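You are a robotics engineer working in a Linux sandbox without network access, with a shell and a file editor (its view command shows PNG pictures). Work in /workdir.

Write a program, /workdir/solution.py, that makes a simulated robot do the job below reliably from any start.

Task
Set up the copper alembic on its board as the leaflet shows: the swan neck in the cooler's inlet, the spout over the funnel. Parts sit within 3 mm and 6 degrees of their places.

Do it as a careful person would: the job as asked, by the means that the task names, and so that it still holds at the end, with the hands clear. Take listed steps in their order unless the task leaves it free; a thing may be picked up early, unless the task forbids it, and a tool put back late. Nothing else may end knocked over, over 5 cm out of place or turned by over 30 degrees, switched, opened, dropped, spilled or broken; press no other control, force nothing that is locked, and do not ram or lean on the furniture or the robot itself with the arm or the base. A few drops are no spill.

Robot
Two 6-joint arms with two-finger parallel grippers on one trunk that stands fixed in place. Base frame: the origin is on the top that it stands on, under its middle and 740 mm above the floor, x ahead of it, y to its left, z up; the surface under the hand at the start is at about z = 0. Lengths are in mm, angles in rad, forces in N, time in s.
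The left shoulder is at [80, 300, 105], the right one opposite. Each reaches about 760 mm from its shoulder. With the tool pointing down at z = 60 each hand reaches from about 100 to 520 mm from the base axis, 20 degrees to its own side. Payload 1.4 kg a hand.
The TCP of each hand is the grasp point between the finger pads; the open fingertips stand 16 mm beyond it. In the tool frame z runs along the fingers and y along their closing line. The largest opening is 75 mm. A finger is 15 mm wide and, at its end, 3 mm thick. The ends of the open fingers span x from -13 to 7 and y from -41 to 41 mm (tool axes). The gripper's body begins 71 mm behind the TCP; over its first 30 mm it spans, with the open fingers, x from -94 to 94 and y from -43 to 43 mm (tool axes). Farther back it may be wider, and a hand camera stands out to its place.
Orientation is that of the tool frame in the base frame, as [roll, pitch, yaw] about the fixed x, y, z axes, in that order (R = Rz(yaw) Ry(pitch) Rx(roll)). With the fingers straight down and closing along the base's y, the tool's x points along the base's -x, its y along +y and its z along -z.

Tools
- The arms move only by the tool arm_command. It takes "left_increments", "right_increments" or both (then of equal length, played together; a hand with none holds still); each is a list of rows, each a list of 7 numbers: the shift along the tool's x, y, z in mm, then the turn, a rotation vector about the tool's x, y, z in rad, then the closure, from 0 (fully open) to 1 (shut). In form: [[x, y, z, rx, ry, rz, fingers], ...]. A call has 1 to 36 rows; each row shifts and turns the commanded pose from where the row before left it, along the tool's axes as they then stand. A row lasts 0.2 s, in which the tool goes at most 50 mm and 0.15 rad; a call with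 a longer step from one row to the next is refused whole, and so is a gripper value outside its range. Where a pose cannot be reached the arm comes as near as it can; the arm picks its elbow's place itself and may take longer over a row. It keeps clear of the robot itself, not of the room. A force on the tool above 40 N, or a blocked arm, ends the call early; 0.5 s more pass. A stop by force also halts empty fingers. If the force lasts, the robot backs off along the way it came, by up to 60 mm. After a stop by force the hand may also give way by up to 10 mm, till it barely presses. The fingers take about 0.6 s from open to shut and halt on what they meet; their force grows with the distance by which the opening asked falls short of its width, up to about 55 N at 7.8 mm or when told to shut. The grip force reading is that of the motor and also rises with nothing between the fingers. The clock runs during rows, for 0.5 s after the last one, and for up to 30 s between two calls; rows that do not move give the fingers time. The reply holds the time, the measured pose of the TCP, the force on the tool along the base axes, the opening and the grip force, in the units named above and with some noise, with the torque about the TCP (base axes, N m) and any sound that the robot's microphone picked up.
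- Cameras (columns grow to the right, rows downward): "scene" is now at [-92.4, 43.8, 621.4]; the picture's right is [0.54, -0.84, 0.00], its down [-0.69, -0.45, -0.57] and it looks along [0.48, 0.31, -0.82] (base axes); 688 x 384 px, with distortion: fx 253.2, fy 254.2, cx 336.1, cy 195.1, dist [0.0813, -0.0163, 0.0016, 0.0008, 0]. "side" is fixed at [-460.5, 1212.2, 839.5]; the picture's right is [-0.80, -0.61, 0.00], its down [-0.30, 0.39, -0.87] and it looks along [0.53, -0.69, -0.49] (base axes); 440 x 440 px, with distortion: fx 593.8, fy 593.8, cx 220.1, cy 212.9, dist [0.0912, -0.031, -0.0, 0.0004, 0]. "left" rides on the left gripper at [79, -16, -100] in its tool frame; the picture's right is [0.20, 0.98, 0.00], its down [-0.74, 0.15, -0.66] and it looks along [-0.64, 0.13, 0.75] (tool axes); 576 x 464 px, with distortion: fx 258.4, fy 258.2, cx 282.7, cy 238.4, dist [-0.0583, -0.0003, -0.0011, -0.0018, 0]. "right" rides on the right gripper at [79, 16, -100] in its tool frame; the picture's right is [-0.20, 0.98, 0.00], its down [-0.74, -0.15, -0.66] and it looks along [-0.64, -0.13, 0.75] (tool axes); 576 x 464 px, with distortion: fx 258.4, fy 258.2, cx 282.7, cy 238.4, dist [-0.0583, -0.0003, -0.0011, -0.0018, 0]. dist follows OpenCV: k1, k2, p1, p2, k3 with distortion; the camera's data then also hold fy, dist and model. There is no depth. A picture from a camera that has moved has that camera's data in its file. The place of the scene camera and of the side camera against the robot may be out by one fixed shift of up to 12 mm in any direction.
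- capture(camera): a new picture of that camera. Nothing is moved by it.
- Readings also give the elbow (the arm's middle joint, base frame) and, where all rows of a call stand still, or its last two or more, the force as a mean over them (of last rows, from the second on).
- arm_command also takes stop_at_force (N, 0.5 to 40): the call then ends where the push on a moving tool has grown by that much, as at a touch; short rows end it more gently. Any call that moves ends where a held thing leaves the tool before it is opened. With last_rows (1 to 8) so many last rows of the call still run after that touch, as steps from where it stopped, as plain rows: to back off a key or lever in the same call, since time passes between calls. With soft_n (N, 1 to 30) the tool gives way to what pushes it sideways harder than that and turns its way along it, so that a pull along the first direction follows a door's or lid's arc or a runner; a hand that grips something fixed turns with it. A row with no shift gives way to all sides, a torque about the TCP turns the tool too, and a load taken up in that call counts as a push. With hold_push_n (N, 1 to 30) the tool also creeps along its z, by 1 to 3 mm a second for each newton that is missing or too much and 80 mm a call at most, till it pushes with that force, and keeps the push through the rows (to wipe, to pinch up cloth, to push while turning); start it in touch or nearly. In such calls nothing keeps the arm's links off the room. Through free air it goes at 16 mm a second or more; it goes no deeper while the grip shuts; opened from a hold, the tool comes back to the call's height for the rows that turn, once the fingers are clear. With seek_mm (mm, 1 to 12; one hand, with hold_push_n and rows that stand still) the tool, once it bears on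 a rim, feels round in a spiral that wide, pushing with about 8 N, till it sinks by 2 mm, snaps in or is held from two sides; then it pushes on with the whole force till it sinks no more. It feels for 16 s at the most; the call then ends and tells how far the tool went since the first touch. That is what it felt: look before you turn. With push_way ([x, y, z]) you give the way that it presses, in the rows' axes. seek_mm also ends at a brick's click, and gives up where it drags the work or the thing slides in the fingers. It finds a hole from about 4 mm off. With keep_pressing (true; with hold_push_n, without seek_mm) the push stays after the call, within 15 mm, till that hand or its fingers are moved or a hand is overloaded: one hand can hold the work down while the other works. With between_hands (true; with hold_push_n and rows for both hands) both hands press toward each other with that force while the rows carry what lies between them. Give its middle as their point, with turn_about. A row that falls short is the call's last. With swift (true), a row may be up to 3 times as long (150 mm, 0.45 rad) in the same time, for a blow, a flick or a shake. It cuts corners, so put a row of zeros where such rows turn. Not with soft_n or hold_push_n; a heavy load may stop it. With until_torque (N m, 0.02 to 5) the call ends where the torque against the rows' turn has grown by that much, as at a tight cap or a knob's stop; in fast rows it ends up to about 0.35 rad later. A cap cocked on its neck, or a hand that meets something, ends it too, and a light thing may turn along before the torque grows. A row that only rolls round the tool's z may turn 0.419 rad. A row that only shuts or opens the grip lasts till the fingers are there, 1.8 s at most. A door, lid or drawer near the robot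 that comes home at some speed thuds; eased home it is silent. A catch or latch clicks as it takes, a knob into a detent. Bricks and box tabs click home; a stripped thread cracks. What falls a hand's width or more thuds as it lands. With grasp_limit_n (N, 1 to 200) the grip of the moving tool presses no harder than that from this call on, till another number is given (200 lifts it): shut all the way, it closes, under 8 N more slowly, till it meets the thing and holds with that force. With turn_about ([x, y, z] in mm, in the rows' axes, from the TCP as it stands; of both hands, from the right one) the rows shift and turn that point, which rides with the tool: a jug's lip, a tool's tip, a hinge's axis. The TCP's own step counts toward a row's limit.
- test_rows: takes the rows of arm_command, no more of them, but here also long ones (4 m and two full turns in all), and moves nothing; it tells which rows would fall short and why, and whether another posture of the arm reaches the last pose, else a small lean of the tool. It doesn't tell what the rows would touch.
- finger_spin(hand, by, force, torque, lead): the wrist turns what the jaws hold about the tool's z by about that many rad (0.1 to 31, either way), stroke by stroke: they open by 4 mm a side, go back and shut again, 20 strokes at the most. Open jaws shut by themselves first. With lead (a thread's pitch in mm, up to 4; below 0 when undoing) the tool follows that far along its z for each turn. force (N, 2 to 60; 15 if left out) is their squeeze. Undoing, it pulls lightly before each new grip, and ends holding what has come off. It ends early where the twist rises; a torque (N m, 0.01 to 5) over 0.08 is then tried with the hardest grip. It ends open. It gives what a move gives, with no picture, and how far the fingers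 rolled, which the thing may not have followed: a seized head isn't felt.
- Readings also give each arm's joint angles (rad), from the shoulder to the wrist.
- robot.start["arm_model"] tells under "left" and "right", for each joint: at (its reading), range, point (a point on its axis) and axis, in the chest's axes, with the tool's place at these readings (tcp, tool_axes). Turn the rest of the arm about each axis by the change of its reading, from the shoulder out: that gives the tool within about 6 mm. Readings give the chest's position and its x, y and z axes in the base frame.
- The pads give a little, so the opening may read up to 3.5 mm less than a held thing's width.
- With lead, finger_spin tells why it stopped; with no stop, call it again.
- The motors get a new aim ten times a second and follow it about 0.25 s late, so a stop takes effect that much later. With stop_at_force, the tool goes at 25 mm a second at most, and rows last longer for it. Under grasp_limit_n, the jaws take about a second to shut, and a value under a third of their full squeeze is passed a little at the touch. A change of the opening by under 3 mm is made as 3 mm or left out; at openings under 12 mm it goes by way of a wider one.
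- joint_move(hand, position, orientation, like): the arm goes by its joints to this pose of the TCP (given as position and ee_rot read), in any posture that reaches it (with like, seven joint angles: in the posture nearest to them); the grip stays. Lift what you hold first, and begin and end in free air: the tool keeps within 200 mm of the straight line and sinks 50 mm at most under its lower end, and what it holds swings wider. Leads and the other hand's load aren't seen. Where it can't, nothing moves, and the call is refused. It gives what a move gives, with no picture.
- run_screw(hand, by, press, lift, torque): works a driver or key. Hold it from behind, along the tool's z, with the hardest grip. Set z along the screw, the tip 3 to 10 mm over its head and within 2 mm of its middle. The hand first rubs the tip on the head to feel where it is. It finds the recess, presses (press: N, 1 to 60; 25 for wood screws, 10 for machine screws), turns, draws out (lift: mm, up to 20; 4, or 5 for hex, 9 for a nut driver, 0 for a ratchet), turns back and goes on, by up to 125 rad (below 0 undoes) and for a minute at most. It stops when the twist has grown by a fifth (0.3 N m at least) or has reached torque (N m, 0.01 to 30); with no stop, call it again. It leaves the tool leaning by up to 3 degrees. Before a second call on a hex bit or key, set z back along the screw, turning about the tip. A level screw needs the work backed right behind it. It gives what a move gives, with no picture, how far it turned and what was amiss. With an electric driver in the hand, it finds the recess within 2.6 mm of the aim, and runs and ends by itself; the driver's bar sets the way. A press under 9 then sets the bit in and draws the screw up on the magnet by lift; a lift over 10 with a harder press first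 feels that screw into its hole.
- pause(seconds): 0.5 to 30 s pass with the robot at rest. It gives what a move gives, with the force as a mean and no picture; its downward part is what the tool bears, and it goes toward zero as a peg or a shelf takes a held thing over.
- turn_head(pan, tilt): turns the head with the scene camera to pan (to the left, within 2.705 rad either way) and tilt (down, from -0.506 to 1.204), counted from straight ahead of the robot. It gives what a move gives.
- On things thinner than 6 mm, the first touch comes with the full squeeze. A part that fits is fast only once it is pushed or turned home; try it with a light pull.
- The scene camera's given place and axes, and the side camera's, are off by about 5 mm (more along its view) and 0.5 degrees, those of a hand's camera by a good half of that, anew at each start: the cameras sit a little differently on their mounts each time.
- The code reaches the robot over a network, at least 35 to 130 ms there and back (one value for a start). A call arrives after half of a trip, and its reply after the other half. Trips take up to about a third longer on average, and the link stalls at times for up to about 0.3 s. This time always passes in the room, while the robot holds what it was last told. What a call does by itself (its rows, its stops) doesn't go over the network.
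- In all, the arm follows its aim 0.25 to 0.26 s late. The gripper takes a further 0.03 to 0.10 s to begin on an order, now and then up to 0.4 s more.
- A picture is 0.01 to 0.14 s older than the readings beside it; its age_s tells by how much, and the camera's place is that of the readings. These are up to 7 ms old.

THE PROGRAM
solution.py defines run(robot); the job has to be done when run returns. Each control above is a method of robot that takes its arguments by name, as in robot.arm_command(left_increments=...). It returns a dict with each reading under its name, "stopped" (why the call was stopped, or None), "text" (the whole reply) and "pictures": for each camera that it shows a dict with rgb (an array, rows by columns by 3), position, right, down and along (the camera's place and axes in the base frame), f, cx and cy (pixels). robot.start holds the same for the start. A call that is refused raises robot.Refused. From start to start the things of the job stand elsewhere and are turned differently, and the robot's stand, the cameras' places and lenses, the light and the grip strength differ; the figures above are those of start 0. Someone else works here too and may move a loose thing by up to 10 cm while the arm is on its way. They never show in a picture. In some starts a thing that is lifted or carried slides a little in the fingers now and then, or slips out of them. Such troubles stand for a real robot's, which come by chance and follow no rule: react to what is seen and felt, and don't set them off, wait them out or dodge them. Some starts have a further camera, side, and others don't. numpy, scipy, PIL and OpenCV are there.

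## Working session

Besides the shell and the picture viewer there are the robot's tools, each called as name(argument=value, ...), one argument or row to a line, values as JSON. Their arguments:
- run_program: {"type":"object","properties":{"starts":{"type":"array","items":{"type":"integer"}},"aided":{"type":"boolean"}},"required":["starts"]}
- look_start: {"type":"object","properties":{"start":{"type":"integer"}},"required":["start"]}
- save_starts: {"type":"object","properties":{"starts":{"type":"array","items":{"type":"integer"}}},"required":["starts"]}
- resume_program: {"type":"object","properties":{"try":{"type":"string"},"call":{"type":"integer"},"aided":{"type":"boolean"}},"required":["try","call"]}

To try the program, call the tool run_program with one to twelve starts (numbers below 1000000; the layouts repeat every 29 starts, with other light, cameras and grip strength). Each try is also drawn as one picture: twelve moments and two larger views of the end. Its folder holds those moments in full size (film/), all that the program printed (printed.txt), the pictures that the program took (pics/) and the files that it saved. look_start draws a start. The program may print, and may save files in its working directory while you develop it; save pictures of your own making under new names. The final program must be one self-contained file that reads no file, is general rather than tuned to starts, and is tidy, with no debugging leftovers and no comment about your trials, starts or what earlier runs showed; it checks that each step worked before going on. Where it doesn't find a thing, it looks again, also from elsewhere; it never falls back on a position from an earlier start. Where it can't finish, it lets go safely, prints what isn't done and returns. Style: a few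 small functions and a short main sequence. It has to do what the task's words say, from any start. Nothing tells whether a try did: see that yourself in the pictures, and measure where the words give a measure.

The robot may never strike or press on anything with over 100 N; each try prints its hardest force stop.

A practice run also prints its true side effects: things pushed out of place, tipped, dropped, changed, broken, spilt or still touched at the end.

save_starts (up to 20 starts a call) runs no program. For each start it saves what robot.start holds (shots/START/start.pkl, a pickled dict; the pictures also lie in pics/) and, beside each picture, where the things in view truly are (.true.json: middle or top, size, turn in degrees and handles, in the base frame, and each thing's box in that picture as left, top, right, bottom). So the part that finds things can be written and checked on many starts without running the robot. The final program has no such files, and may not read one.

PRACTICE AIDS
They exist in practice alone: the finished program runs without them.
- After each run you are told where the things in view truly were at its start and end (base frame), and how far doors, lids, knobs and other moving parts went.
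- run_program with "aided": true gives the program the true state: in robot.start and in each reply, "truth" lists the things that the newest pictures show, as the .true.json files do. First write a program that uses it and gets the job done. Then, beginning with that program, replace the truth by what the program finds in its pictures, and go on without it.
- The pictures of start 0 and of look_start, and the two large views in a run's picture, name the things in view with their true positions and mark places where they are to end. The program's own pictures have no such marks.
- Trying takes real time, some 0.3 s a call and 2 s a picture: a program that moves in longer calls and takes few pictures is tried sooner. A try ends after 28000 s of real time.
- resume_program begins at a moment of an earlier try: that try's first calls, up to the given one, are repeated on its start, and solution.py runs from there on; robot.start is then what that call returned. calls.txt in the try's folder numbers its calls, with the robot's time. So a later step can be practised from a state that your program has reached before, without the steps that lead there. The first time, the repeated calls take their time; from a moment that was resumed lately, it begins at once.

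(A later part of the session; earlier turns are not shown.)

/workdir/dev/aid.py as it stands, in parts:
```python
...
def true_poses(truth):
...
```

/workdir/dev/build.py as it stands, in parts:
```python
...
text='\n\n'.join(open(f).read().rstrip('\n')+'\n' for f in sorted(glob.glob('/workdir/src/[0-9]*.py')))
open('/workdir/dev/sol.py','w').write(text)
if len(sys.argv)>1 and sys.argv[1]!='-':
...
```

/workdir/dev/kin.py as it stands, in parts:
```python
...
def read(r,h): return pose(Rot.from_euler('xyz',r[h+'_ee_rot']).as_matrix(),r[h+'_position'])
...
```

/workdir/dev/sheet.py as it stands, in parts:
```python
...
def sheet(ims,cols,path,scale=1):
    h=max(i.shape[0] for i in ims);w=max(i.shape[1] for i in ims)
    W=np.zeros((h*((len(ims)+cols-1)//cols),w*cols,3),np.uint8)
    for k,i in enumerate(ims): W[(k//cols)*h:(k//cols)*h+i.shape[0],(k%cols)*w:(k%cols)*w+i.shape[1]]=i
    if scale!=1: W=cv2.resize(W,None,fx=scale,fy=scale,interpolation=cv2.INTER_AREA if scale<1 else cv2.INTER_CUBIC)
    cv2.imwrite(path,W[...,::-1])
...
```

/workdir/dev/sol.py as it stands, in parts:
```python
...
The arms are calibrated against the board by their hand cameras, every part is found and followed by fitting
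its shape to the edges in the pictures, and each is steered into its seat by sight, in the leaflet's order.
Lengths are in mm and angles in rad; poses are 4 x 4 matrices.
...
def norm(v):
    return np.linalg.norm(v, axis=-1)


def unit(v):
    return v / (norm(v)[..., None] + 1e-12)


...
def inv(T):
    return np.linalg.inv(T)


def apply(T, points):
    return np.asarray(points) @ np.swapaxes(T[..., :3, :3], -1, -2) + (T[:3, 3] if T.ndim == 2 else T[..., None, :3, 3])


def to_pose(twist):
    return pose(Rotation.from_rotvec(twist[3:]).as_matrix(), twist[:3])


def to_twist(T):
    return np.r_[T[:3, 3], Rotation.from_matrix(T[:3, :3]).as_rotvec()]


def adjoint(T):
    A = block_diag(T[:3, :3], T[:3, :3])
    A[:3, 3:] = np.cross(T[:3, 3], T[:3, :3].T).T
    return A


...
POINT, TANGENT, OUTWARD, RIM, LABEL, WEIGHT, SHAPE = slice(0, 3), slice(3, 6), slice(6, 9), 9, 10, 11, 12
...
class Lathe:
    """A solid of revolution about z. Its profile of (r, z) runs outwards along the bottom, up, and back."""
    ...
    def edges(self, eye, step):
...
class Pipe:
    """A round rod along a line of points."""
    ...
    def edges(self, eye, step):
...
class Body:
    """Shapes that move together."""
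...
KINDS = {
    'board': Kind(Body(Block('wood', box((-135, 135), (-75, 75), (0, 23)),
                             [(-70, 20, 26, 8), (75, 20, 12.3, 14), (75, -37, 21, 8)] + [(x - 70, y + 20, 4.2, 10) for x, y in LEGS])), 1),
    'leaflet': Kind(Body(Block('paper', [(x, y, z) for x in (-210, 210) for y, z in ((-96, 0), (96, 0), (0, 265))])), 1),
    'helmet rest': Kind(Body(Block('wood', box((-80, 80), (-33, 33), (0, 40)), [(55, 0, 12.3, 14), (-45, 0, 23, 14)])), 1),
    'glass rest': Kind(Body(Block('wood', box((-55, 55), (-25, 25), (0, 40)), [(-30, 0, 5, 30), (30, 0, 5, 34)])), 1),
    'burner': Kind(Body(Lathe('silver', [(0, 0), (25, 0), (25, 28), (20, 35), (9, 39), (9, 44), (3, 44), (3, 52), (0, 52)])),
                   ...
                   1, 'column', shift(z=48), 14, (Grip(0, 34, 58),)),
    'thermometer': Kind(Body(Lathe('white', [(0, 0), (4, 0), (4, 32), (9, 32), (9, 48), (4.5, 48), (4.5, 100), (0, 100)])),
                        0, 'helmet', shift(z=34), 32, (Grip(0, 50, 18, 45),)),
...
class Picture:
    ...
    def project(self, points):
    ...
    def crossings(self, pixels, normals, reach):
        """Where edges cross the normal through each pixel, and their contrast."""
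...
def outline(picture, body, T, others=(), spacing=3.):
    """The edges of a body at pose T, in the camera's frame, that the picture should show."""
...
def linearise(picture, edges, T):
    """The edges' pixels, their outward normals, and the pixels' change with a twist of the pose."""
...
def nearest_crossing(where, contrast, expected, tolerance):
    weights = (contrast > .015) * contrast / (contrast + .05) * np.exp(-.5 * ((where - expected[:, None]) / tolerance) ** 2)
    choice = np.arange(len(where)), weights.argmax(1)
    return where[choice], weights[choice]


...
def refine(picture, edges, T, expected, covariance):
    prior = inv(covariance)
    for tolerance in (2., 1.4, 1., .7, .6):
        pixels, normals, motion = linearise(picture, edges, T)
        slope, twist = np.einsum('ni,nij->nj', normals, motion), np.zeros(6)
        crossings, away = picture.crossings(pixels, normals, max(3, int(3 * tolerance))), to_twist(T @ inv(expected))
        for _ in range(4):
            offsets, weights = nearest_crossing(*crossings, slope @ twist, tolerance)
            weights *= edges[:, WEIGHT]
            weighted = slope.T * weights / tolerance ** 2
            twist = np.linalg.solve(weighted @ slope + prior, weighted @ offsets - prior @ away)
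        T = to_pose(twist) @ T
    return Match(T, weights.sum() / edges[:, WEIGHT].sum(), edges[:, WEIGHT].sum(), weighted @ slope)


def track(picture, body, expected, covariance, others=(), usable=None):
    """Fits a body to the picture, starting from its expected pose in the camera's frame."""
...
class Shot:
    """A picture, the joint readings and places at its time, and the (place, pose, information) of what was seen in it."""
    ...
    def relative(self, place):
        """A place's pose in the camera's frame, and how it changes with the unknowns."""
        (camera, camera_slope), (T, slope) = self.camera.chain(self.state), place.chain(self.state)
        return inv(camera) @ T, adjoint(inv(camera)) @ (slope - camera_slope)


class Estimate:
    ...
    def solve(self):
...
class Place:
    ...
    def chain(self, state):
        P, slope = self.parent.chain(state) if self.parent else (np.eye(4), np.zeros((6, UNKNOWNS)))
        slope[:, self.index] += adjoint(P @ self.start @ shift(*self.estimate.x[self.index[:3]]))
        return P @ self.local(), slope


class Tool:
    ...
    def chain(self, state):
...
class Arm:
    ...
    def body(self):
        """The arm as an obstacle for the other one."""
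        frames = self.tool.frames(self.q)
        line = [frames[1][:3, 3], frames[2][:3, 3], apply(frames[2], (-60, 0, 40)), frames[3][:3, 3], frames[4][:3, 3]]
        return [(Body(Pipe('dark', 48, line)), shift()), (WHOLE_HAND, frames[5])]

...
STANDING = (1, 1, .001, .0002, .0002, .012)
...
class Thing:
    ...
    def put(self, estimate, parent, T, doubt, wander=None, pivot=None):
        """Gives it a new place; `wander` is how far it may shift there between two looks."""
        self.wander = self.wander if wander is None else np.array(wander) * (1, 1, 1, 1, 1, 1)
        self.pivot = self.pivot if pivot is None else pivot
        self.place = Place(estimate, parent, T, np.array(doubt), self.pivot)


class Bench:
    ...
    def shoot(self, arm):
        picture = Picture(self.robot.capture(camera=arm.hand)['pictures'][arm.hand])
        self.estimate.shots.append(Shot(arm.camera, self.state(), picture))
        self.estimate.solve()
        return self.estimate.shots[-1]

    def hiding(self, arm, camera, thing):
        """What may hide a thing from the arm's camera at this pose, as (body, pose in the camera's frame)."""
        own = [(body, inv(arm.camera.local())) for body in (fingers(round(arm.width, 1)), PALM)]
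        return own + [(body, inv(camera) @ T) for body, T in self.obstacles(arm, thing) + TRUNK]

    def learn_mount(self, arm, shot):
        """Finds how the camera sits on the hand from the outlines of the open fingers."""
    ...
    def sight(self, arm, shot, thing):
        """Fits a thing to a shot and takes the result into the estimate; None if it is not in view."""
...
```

View /tmp/a.png

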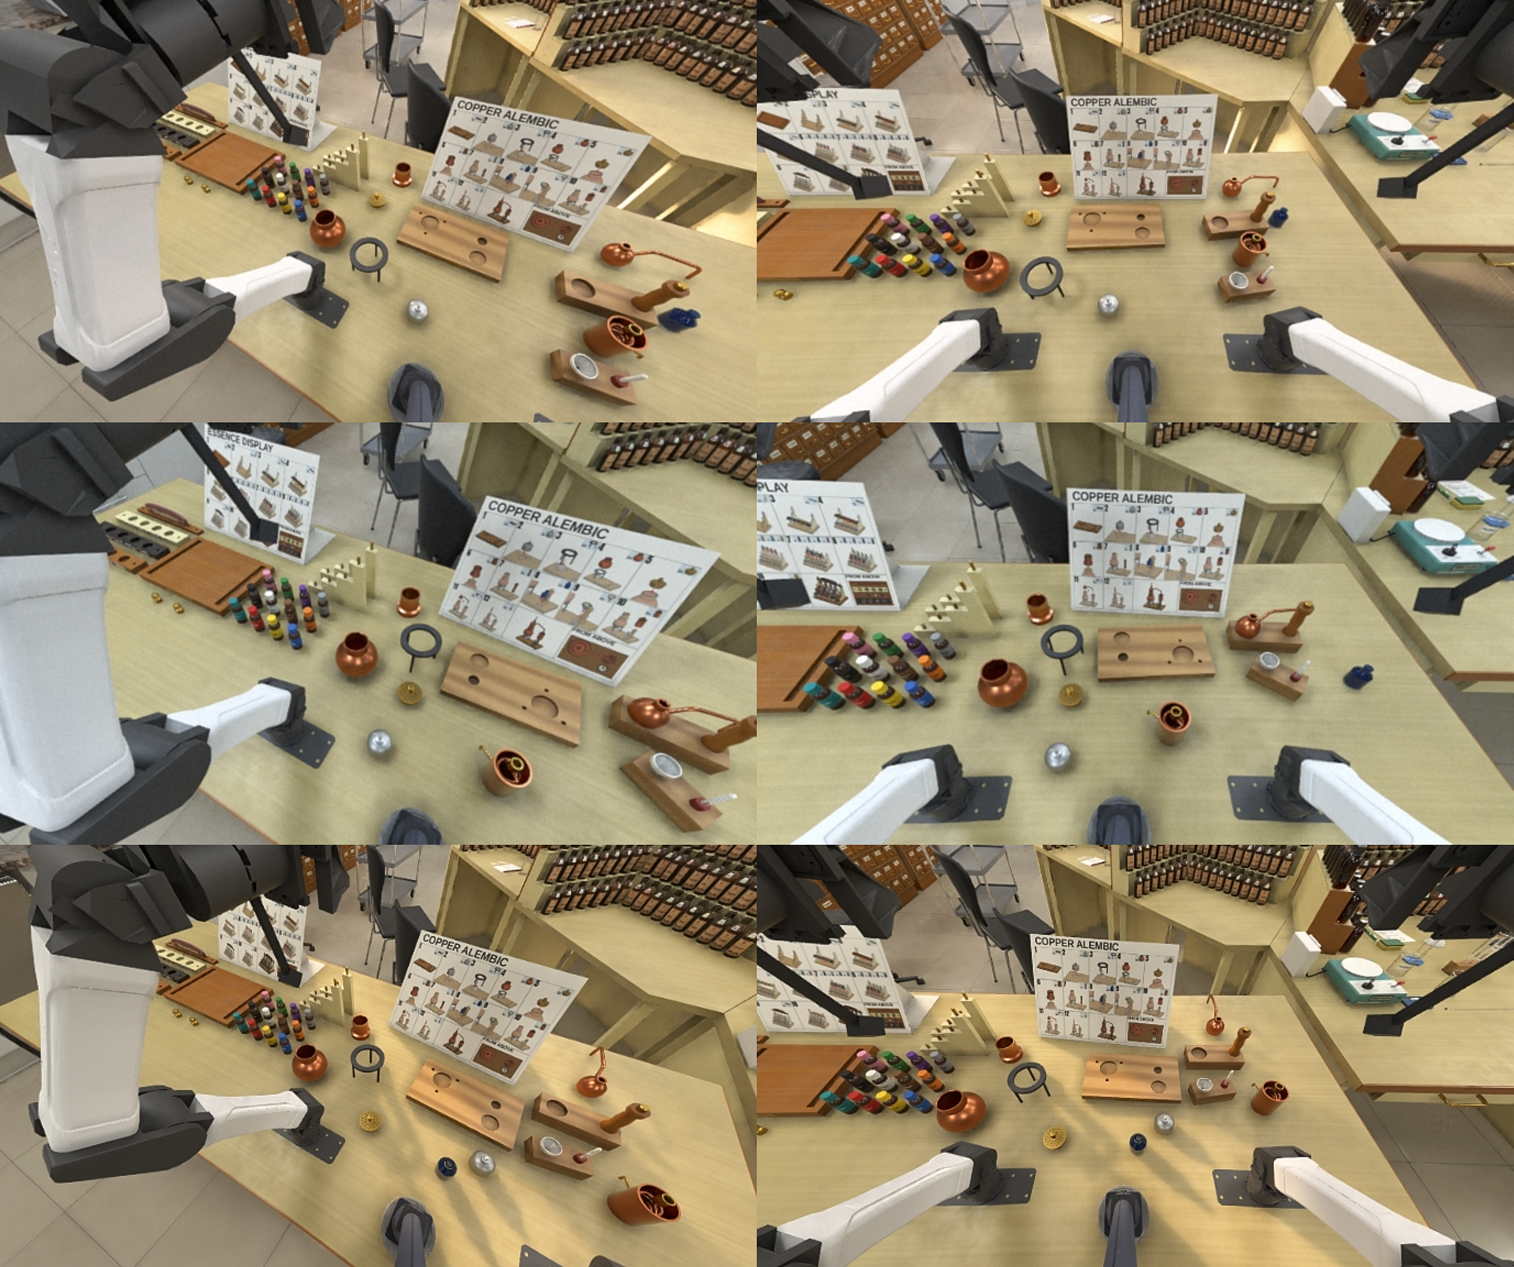

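```bash
cd /workdir
cat > dev/rep.py <<'E'
import sys,pickle,os; sys.path.insert(0,'/workdir/dev')
from sol import *; from sheet import *
exec(open('/workdir/dev/aid.py').read())
class Fake:
    def __init__(s,st): s.start=st
    def capture(s,camera): return s.now
def draw(im,pic,body,T,k,col=(0,255,255),others=(),off=(0,0),sp=2.):
    e=outline(pic,body,T,others,sp)
    for u in pic.project(apply(T,e[:,POINT])): cv2.circle(im,tuple(((u-off+.5)*k-.5).round().astype(int)),0,col,-1)
def crop(pic,body,T,size=400,others=(),tag='',over=True,pad=1.15,gamma=1):
    u=pic.project(apply(T,body.skin));lo,hi=u.min(0),u.max(0);c=(lo+hi)/2;r=(hi-lo).max()/2*pad+4;k=size/(2*r);off=c-r
    im=cv2.warpAffine(pic.rgb,np.array([[k,0,(.5-off[0])*k-.5],[0,k,(.5-off[1])*k-.5]]),(size,size),flags=cv2.INTER_CUBIC)
    if gamma!=1: im=(255*(im/255)**gamma).astype('u1')
    if over: draw(im,pic,body,T,k,others=others,off=off,sp=max(.8,4/k))
    return lab(im[::-1,::-1],tag)
def replay(path,use=(),verbose=False):
    """calibrates from board (+ things in use); returns bench and views"""
    st,log=pickle.load(open(path,'rb'));f=Fake(st);b=Bench(f);arms={a.hand:a for a in b.arms};truth={};views=[]
    def seed(tr):
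        for n,T in true_poses(tr).items():
            if n not in truth or norm(to_twist(inv(truth[n])@T))>1.5:
                truth[n]=T;loose=n in('pillar','funnel','thermometer','helmet','cooler')
                b.things[n].put(b.estimate,None,T,(.3,.3,.001,.0002,.0002,.005) if not loose else (2,2,1,.03,.03,.01),np.array(STANDING)*.01,np.eye(4))
    seed(st.get('truth'))
    for tag,cam,r in log:
        seed(r.get('truth'))
        if cam not in arms: continue
        a=arms[cam];b.readings=f.now=r;shot=b.shoot(a)
        if tag=='board': b.learn_mount(a,shot)
        res={n:b.sight(a,shot,b.things[n]) for n in dict.fromkeys(('board',)+tuple(use)) if n in truth and norm(shot.relative(b.things[n])[0][:3,3])<380}
        if verbose: print(tag,cam,res)
        views.append(dict(tag=tag,arm=a,shot=shot,pic=shot.picture,r=r))
    b.estimate.shots.append(Shot(None,{},None));b.estimate.solve()
    for v in views:
        if v['tag'] in b.things:
            t=b.things[v['tag']];b.readings=v['r'];v['T'],J=v['shot'].relative(t);v['C']=J@b.estimate.covariance@J.T
            v['others']=b.hiding(v['arm'],v['arm'].camera.chain(v['shot'].state)[0],t)
    return b,views
def elev(v): 
    e=inv(v['T'])[:3,3]-KINDS[v['tag']].body.middle; return np.degrees(np.arcsin(unit(e)[2]))
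E
cat > /tmp/a.py <<'E'
import sys; sys.path.insert(0,'/workdir/dev')
from rep import *
V=[]
for s in (17,19,26):
    t0=time.time();b,views=replay(f'runs/011_start{s}/log.pkl',('helmet rest','glass rest'));print(time.time()-t0)
    V+=[dict(tag=v['tag'],T=v['T'],C=v['C'],data=v['r']['pictures'][v['arm'].hand],others=v['others'],s=s) for v in views if 'T' in v]
pickle.dump(V,open('/tmp/V.pkl','wb'))
for n in KINDS: print(n,sorted(round(elev(v)) for v in V if v['tag']==n))
E
export OMP_NUM_THREADS=1 OPENBLAS_NUM_THREADS=1; python /tmp/a.py
```

```text
11.864530563354492
16.5877742767334
16.75750422477722
board [12, 15, 21, 22, 24, 26, 28, 28, 36, 37, 37, 38, 39, 41, 47, 48, 48, 49, 50, 52, 54, 54, 56, 58, 60, 60, 60, 65, 68, 70]
leaflet []
helmet rest [67, 72]
glass rest []
burner [13, 37, 44, 46, 46, 48, 50, 61, 64, 67, 71, 78]
tripod [35, 52, 54, 55, 55, 64]
pot [41, 45, 46, 46, 46, 48, 52, 52, 62, 64, 67, 78]
sieve [25, 32, 41, 42, 47, 47, 58, 58, 58, 58, 59, 61, 67, 67, 69, 73, 75, 76]
column [12, 25, 29, 35, 49, 50, 50, 52, 62, 75]
pillar [12, 13, 20, 20, 20, 24, 25, 27, 31, 39, 40, 41, 51, 53, 54, 60, 60, 62]
bottle [19, 24, 25, 25, 27, 48, 50, 52, 64, 68, 69, 78]
funnel [25, 38, 50, 50, 66, 69, 70, 72, 73, 77, 78, 78, 78, 78]
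cooler [22, 33, 38, 42, 46, 48, 48, 52, 55, 56, 57, 62, 65, 68, 73, 73, 75]
helmet [25, 27, 30, 33, 34, 36, 37, 38, 39, 41, 41, 42, 43, 43, 46, 53, 55, 56]
thermometer [26, 28, 30, 39, 43, 47, 54, 57, 57, 60, 60, 63, 69, 69, 69, 73]
```

```bash
cd /workdir; cat > /tmp/a.py <<'E'
import sys; sys.path.insert(0,'/workdir/dev')
from rep import *
V=pickle.load(open('/tmp/V.pkl','rb'));ims=[]
def side(v,n,k=4,xr=(-55,55),zr=(-10,125)):
    pic=Picture(v['data']);body=KINDS[n].body
    S=adjoint(v['T'])*np.array([2,2,1,.01,.01,.001]);m=track(pic,body,v['T'],v['C']+S@S.T,v['others']);T=m.T
    e=inv(T)[:3,3];a=np.arctan2(e[1],e[0])+np.pi/2
    X,Z=np.meshgrid(np.arange(*xr,1/k),np.arange(zr[1],zr[0],-1/k))
    u=pic.project(apply(T,np.stack([X*np.cos(a),X*np.sin(a),Z],-1)));im=cv2.remap(pic.rgb,u.astype('f4'),None,cv2.INTER_CUBIC)
    im=(255*(im/255)**.75).astype('u1')
    for x in range(-50,51,10):
        for z in range(0,zr[1],10): cv2.circle(im,(int((x-xr[0])*k),int((zr[1]-z)*k)),1 if z%50 or x%50 else 2,(0,255,255) if x else (255,0,255),-1)
    return lab(im,f'{n} {elev(v):.0f} {m.quality:.2f}')
for n,i in (('burner',0),('sieve',0),('column',0),('bottle',0),('funnel',0),('column',2),('pillar',0),('thermometer',0),('cooler',0),('pot',0)):
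    v=sorted([v for v in V if v['tag']==n],key=elev)[i]
    ims.append(side(v,n,8,(-33,33),(-8,70)) if len(ims)<6 else side(v,n,5.5,(-36,36) if n!='pot' else (-12,60),(-8,122)))
sheet(ims[:6],3,'/tmp/a.png');sheet(ims[6:],4,'/tmp/b.png')
E
python /tmp/a.py
```

```text
(no output)
```

View /tmp/a.png

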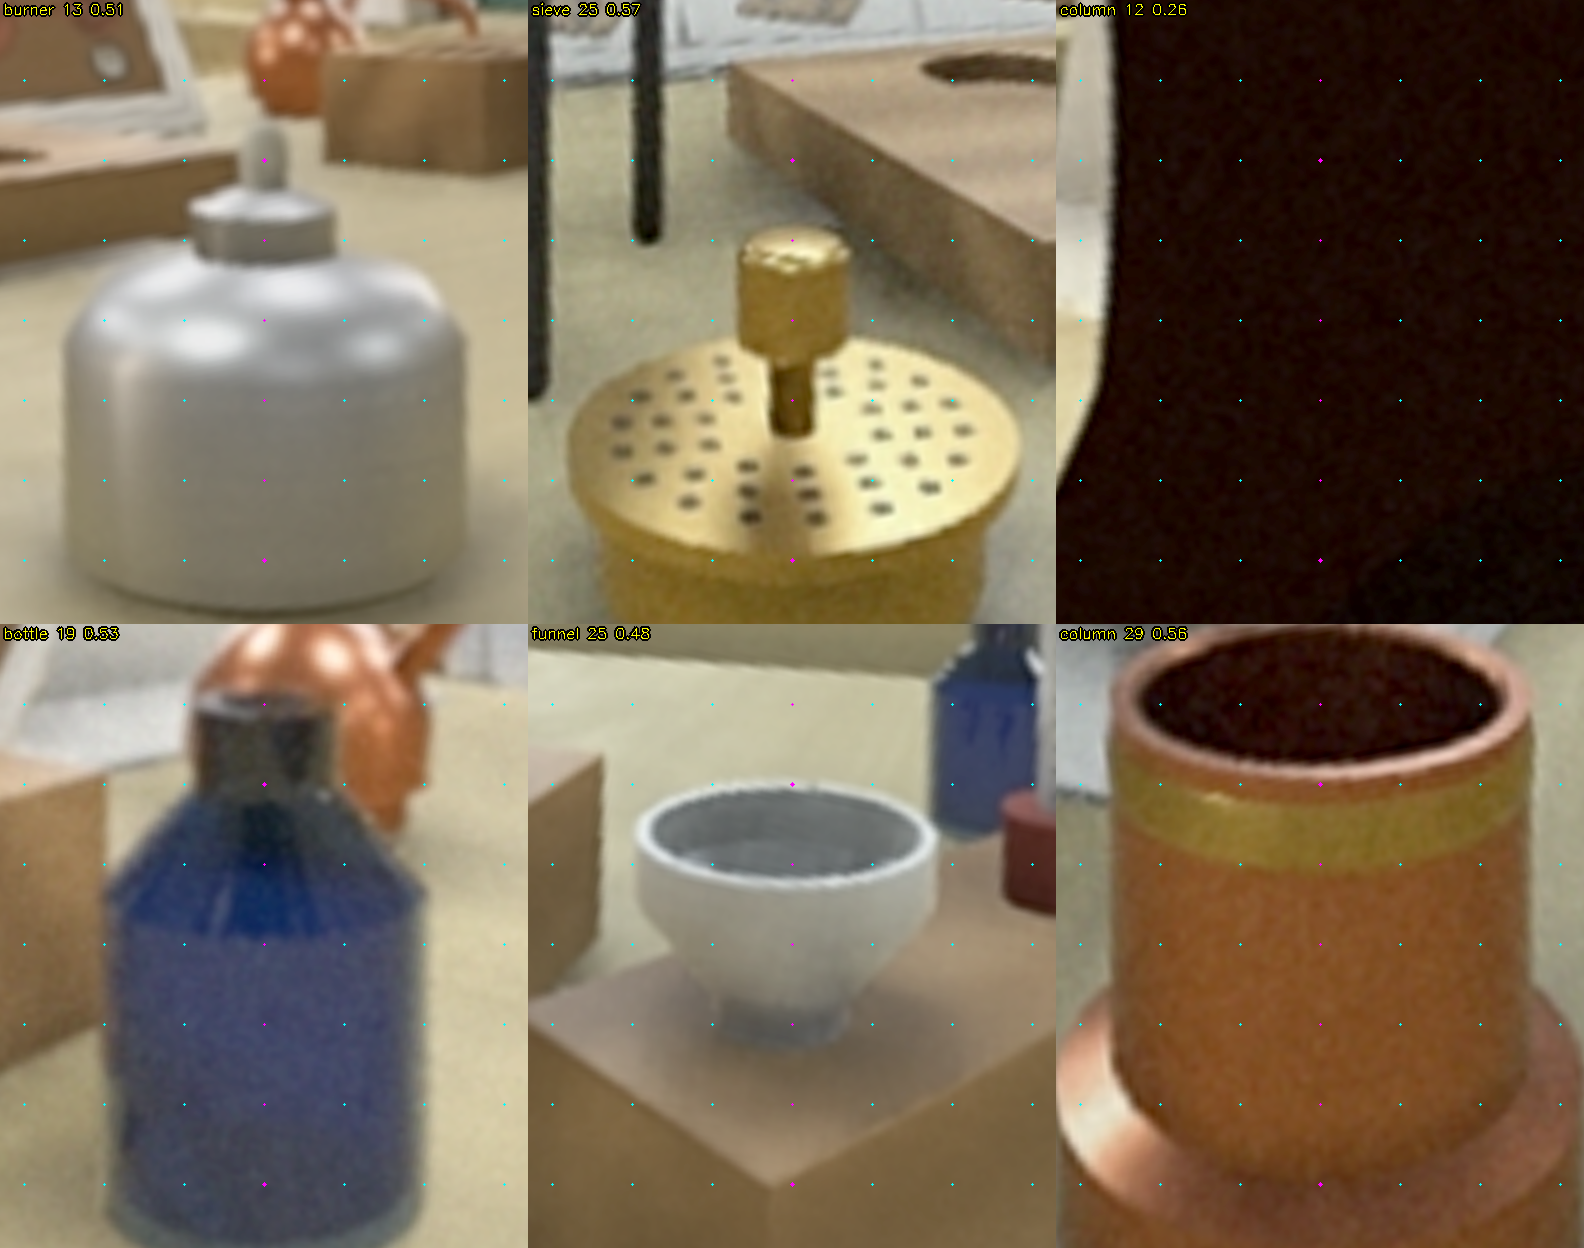

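View /tmp/b.png

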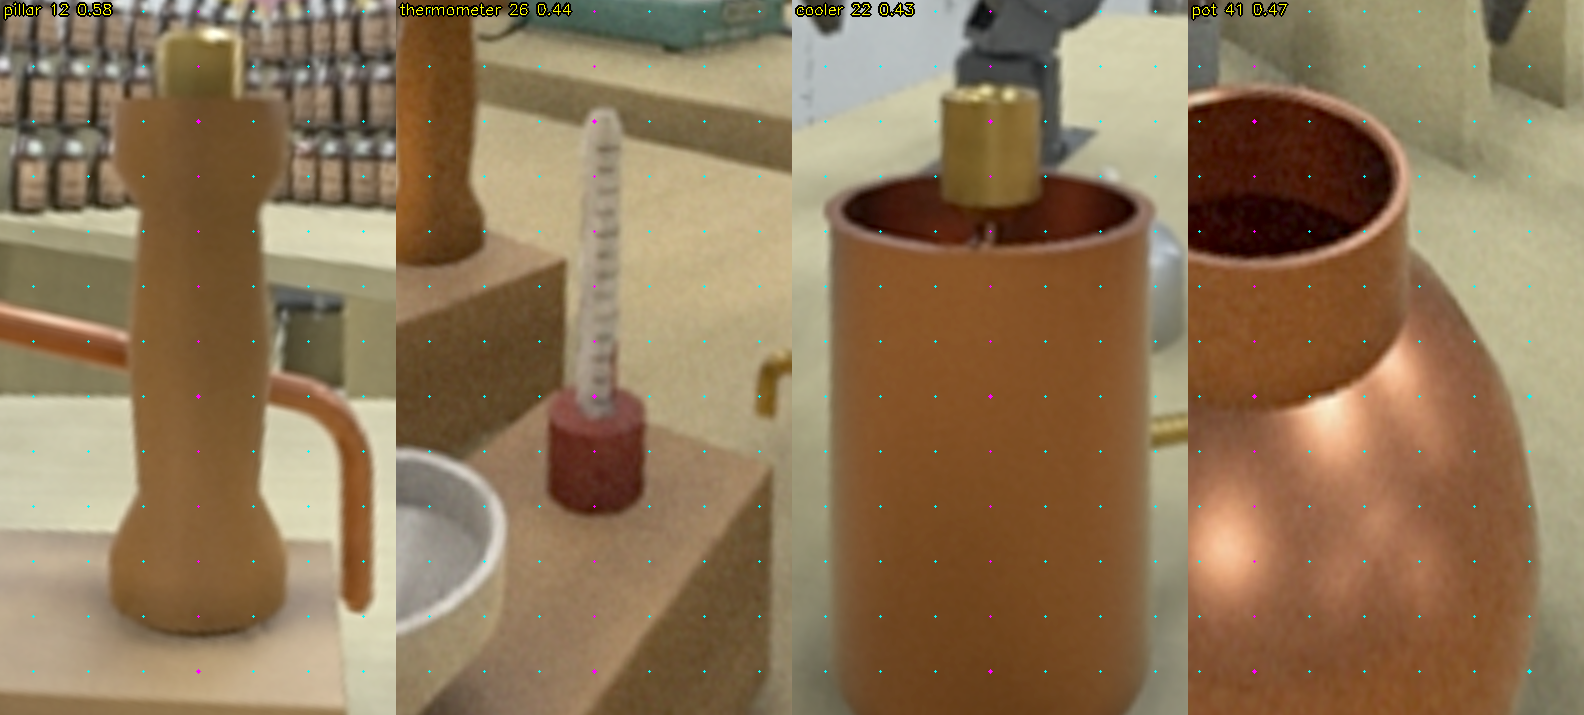

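```bash
cd /workdir; cat > dev/geo2.py <<'E'
from rep import *
from scipy.spatial import cKDTree
def geofit(make,p0,sp,views,sg=(1.5,1.2,1.,.7,.6,.6),verbose=False):
    """views: dicts with pic,T,T0,C,others"""
    p0=np.array(p0,float);p=p0.copy();sp=np.array(sp,float);free=np.where(sp>0)[0]
    for it,s in enumerate(sg):
        sh=make(p);pert=[make(p+.2*np.eye(len(p))[j]) for j in free]
        Hs=np.diag(1/sp[free]**2);gs=Hs@(p0-p)[free];st=[];rms=[]
        for v in views:
            pic,T=v['pic'],v['T'];E=outline(pic,sh,T,v.get('others',()),2.5)
            if len(E)<15: continue
            uv,n,J=linearise(pic,E,T);A=np.einsum('ni,nij->nj',n,J)
            y,w=nearest_crossing(*pic.crossings(uv,n,max(3,int(3*s))),np.zeros(len(E)),s);w=w*E[:,WEIGHT]
            v['q']=w.sum()/E[:,WEIGHT].sum()
            G=np.zeros((len(E),len(free)));eye=inv(T)[:3,3]
            key=lambda e:np.c_[e[:,:3],e[:,10]*100,e[:,12]*100]
            def disp(body):
                F=body.edges(eye,.7);d,i=cKDTree(key(F)).query(key(E))
                t=F[i,3:6];P=F[i,:3]+t*((E[:,:3]-F[i,:3])*t).sum(1)[:,None]
                return ((pic.project(apply(T,P))-uv)*n).sum(1),d<2
            d0,ok0=disp(sh)
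            for k,s2 in enumerate(pert):
                d,ok=disp(s2);G[:,k]=np.where(ok&ok0,np.clip((d-d0)/.2,-8,8),0)
            W=w/.6**2;Ci=inv(v['C']);x0=to_twist(T@inv(v['T0']))
            Haa=A.T@(A*W[:,None])+Ci;Hag=A.T@(G*W[:,None]);ga=A.T@(W*y)-Ci@x0
            K=np.linalg.solve(Haa,Hag);Hs=Hs+G.T@(G*W[:,None])-Hag.T@K;gs=gs+G.T@(W*y)-K.T@ga
            st.append((v,np.linalg.solve(Haa,ga),K));rms.append(np.sqrt((w*y*y).sum()/w.sum()));v['E']=E;v['y']=y;v['w']=w
        dp=np.linalg.solve(Hs,gs);p[free]+=dp
        for v,d,K in st: v['T']=to_pose(d-K@dp)@v['T']
        if verbose or it==len(sg)-1: print(len(st),'rms %.2f q %.2f'%(np.mean(rms),np.mean([v['q'] for v,_,_ in st])),p.round(2).tolist())
    sd=0*p;sd[free]=np.sqrt(np.diag(inv(Hs)))
    return p,sd
def prepare(V,n,body,loose=(1.5,1.5,1,.006,.006,.001),least=.4):
    out=[]
    for v in V:
        if v['tag']!=n: continue
        pic=Picture(v['data']);S=adjoint(v['T'])*np.array(loose);C=v['C']+S@S.T;m=track(pic,body,v['T'],C,v['others'])
        if m.quality>least: out.append(dict(v,pic=pic,T=m.T,T0=v['T'],C=C))
    return out
E
cat > dev/fitall.py <<'E'
from geo2 import *
def ring(a): return [(42*np.cos(x),42*np.sin(x)) for x in np.radians([30,150,270])]
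M={
'burner':(lambda p:Body(Lathe('',[(0,0),(p[0],0),(p[0],p[1]),(p[2],31),(18,p[3]),(p[4],p[5]),(p[4],p[6]),(p[7],p[8]),(p[7],p[9]-2),(1,p[9]),(0,p[9])])),[25,26,23,35,9,38,43,3,45,53],[0,1,1,1,1,1,1,1,1,1]),
'sieve':(lambda p:Body(Lathe('',[(0,0),(p[0],0),(p[0],p[1]),(p[2],p[1]),(p[2],p[3]),(p[4],p[3]),(p[4],p[5]),(p[6],p[5]),(p[6],p[7]),(p[8],p[9]),(0,p[9])])),[24,12,27.5,15,3,28,7,40,5,42],[1,1,.3,1,1,1,1,1,1,.3]),
'column':(lambda p:Body(Lathe('',[(0,20),(29,20),(29,0),(p[0],0),(p[0],p[1]),(p[2],p[3]),(p[2],p[4]),(p[5],p[4]),(p[5],24),(0,24)])),[32.5,16,26,22,62,22.5],[.3,1,1,1,.2,1]),
'bottle':(lambda p:Body(Lathe('',[(0,0),(p[0],0),(p[0],p[1]),(p[2],p[3]),(p[2],p[4]),(p[5],p[4]),(p[5],40),(0,40)])),[20,36,8.5,48,60,5.5],[.2,1,1,1,.2,1]),
'funnel':(lambda p:Body(Lathe('',[(0,0),(4,0),(4,20),(p[0],20),(p[0],p[1]),(p[2],p[3]),(p[2],p[4]),(p[5],p[4]),(p[5],38),(2,24),(0,24)])),[9,24,18,37,44,16.5],[1,1,.5,1,.3,1]),
'pillar':(lambda p:Body(Lathe('',[(0,0),(11.5,0),(11.5,14),(p[0],14),(p[0],p[1]),(p[2],p[3]),(p[4],p[5]),(p[6],p[7]),(p[8],p[9]),(p[8],p[10]),(p[11],p[10]),(p[11],114),(p[12],p[13]),(0,p[13])])),[16,22,11.5,33,13,55,11,83,16,93,104,8,6,116],[.3,1,1,1,1,3,1,1,.3,1,1,1,1,.2]),
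'thermometer':(lambda p:Body(Lathe('',[(0,0),(4,0),(4,32),(p[0],32),(p[0],p[1]),(p[2],p[1]),(p[2],p[3]-3),(2,p[3]),(0,p[3])])),[9,47,3.75,100],[.2,1,1,.3]),
'cooler':(lambda p:Body(Lathe('',[(0,0),(p[0],0),(p[0],p[1]),(p[2],p[1]),(p[2],50),(0,50)]),Lathe('',[(0,p[3]),(p[4],p[3]),(p[4],p[5]),(p[6],p[5]),(p[6],88),(0,88)]),Pipe('',p[7],[(0,-28,p[8]),(0,-p[9]+4,p[10]),(0,-p[9],p[10]-5),(0,-p[9],p[11])])),[29,80,26,83,9,100,6.5,2.8,22,57,18,6],[.2,3,1,2,1,.5,1,1,3,2,3,3]),
'pot':(lambda p:Body(Lathe('',[(0,0),(p[0],0),(p[1],6),(p[2],14),(p[3],24),(p[4],36),(p[5],48),(p[6],58),(p[7],66),(p[8],p[9]),(p[8],p[10]),(p[11],p[10]),(p[11],50),(0,50)])),[28,37,44,49,51,49,44,36,28,70,92,25.5],[3,3,2,2,.3,2,2,2,1,2,.2,1]),
'tripod':(lambda p:Body(Lathe('',[(p[0],76),(p[0],p[1]),(p[2],p[1]),(p[2],p[3]),(p[4],p[3]),(p[0],76)]),*[Pipe('',p[5],[(x*p[6]/42,y*p[6]/42,2),(x*p[6]/42,y*p[6]/42,72)]) for x,y in ring(0)]),[31,72,47,80,31.2,3.3,42],[2,1,.2,.2,2,1,.5]),
}
if __name__=='__main__':
    V=pickle.load(open('/tmp/V.pkl','rb'));ims=[]
    for n in sys.argv[1:] or M:
        make,p,sp=M[n];vs=prepare(V,n,make(np.array(p,float)),(1.5,1.5,1,.006,.006,.03 if n in('cooler','tripod') else .001));print(n,end=' ')
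        p,sd=geofit(make,p,sp,vs);vs.sort(key=elev)
        ims+=[crop(v['pic'],make(p),v['T'],310,v['others'],f"{n} {v['q']:.2f}") for v in (vs[0],vs[len(vs)//2])]
    sheet(ims,5,'/tmp/a.png')
E
cat > /tmp/b.py <<'E'
import sys; sys.path.insert(0,'/workdir/dev')
from rep import *
V=pickle.load(open('/tmp/V.pkl','rb'));ims=[]
H=sorted([v for v in V if v['tag']=='helmet'],key=lambda v:-abs(unit(inv(v['T'])[:3,3]-(60,0,40))[1]))
for v in [h for h in H if h['s']==19][:1]+[h for h in H if h['s']==17][:1]:
    pic=Picture(v['data']);k=7;X,Z=np.meshgrid(np.arange(-40,170,1/k),np.arange(92,-10,-1/k))
    im=cv2.remap(pic.rgb,pic.project(apply(v['T'],np.stack([X,0*X,Z],-1))).astype('f4'),None,cv2.INTER_CUBIC)
    for x in range(-30,161,10):
        for z in range(0,91,10): cv2.circle(im,((x+40)*k,(92-z)*k),1 if z%50 or x%50 else 3,(0,255,255),-1)
    ims.append(lab(im,str(elev(v))))
sheet(ims,1,'/tmp/b.png',.9)
E
export OMP_NUM_THREADS=1 OPENBLAS_NUM_THREADS=1; python /tmp/b.py; cd dev; time python fitall.py
```

```text
burner 12 rms 0.33 q 0.52 [25.0, 26.55, 22.64, 33.64, 8.96, 37.44, 43.23, 3.16, 45.8, 52.63]
sieve 18 rms 0.30 q 0.60 [23.98, 13.19, 27.89, 16.3, 2.86, 27.15, 6.76, 40.43, 5.43, 42.28]
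column 9 rms 0.36 q 0.60 [32.5, 15.95, 26.08, 21.88, 61.98, 22.91]
bottle 12 rms 0.28 q 0.69 [19.97, 36.75, 8.95, 48.91, 59.29, 6.13]
funnel 14 rms 0.29 q 0.66 [9.18, 24.38, 18.95, 37.54, 45.09, 17.09]
pillar 18 rms 0.28 q 0.68 [15.77, 21.29, 10.94, 32.7, 12.77, 58.13, 10.8, 82.92, 15.91, 91.9, 103.59, 7.79, 6.43, 115.86]
thermometer 16 rms 0.24 q 0.71 [8.99, 45.88, 3.71, 100.15]
cooler 17 rms 0.34 q 0.61 [29.61, 80.25, 26.46, 82.51, 9.05, 100.75, 6.99, 2.61, 22.66, 57.77, 18.61, 6.0]
pot 12 rms 0.34 q 0.63 [28.0, 37.0, 43.25, 47.69, 50.0, 48.01, 42.63, 37.08, 27.53, 71.25, 92.44, 25.18]
tripod 6 rms 0.23 q 0.71 [32.99, 72.24, 46.95, 80.01, 32.4, 3.26, 42.08]
real	1m23.102s
user	1m22.623s
sys	0m0.531s
```

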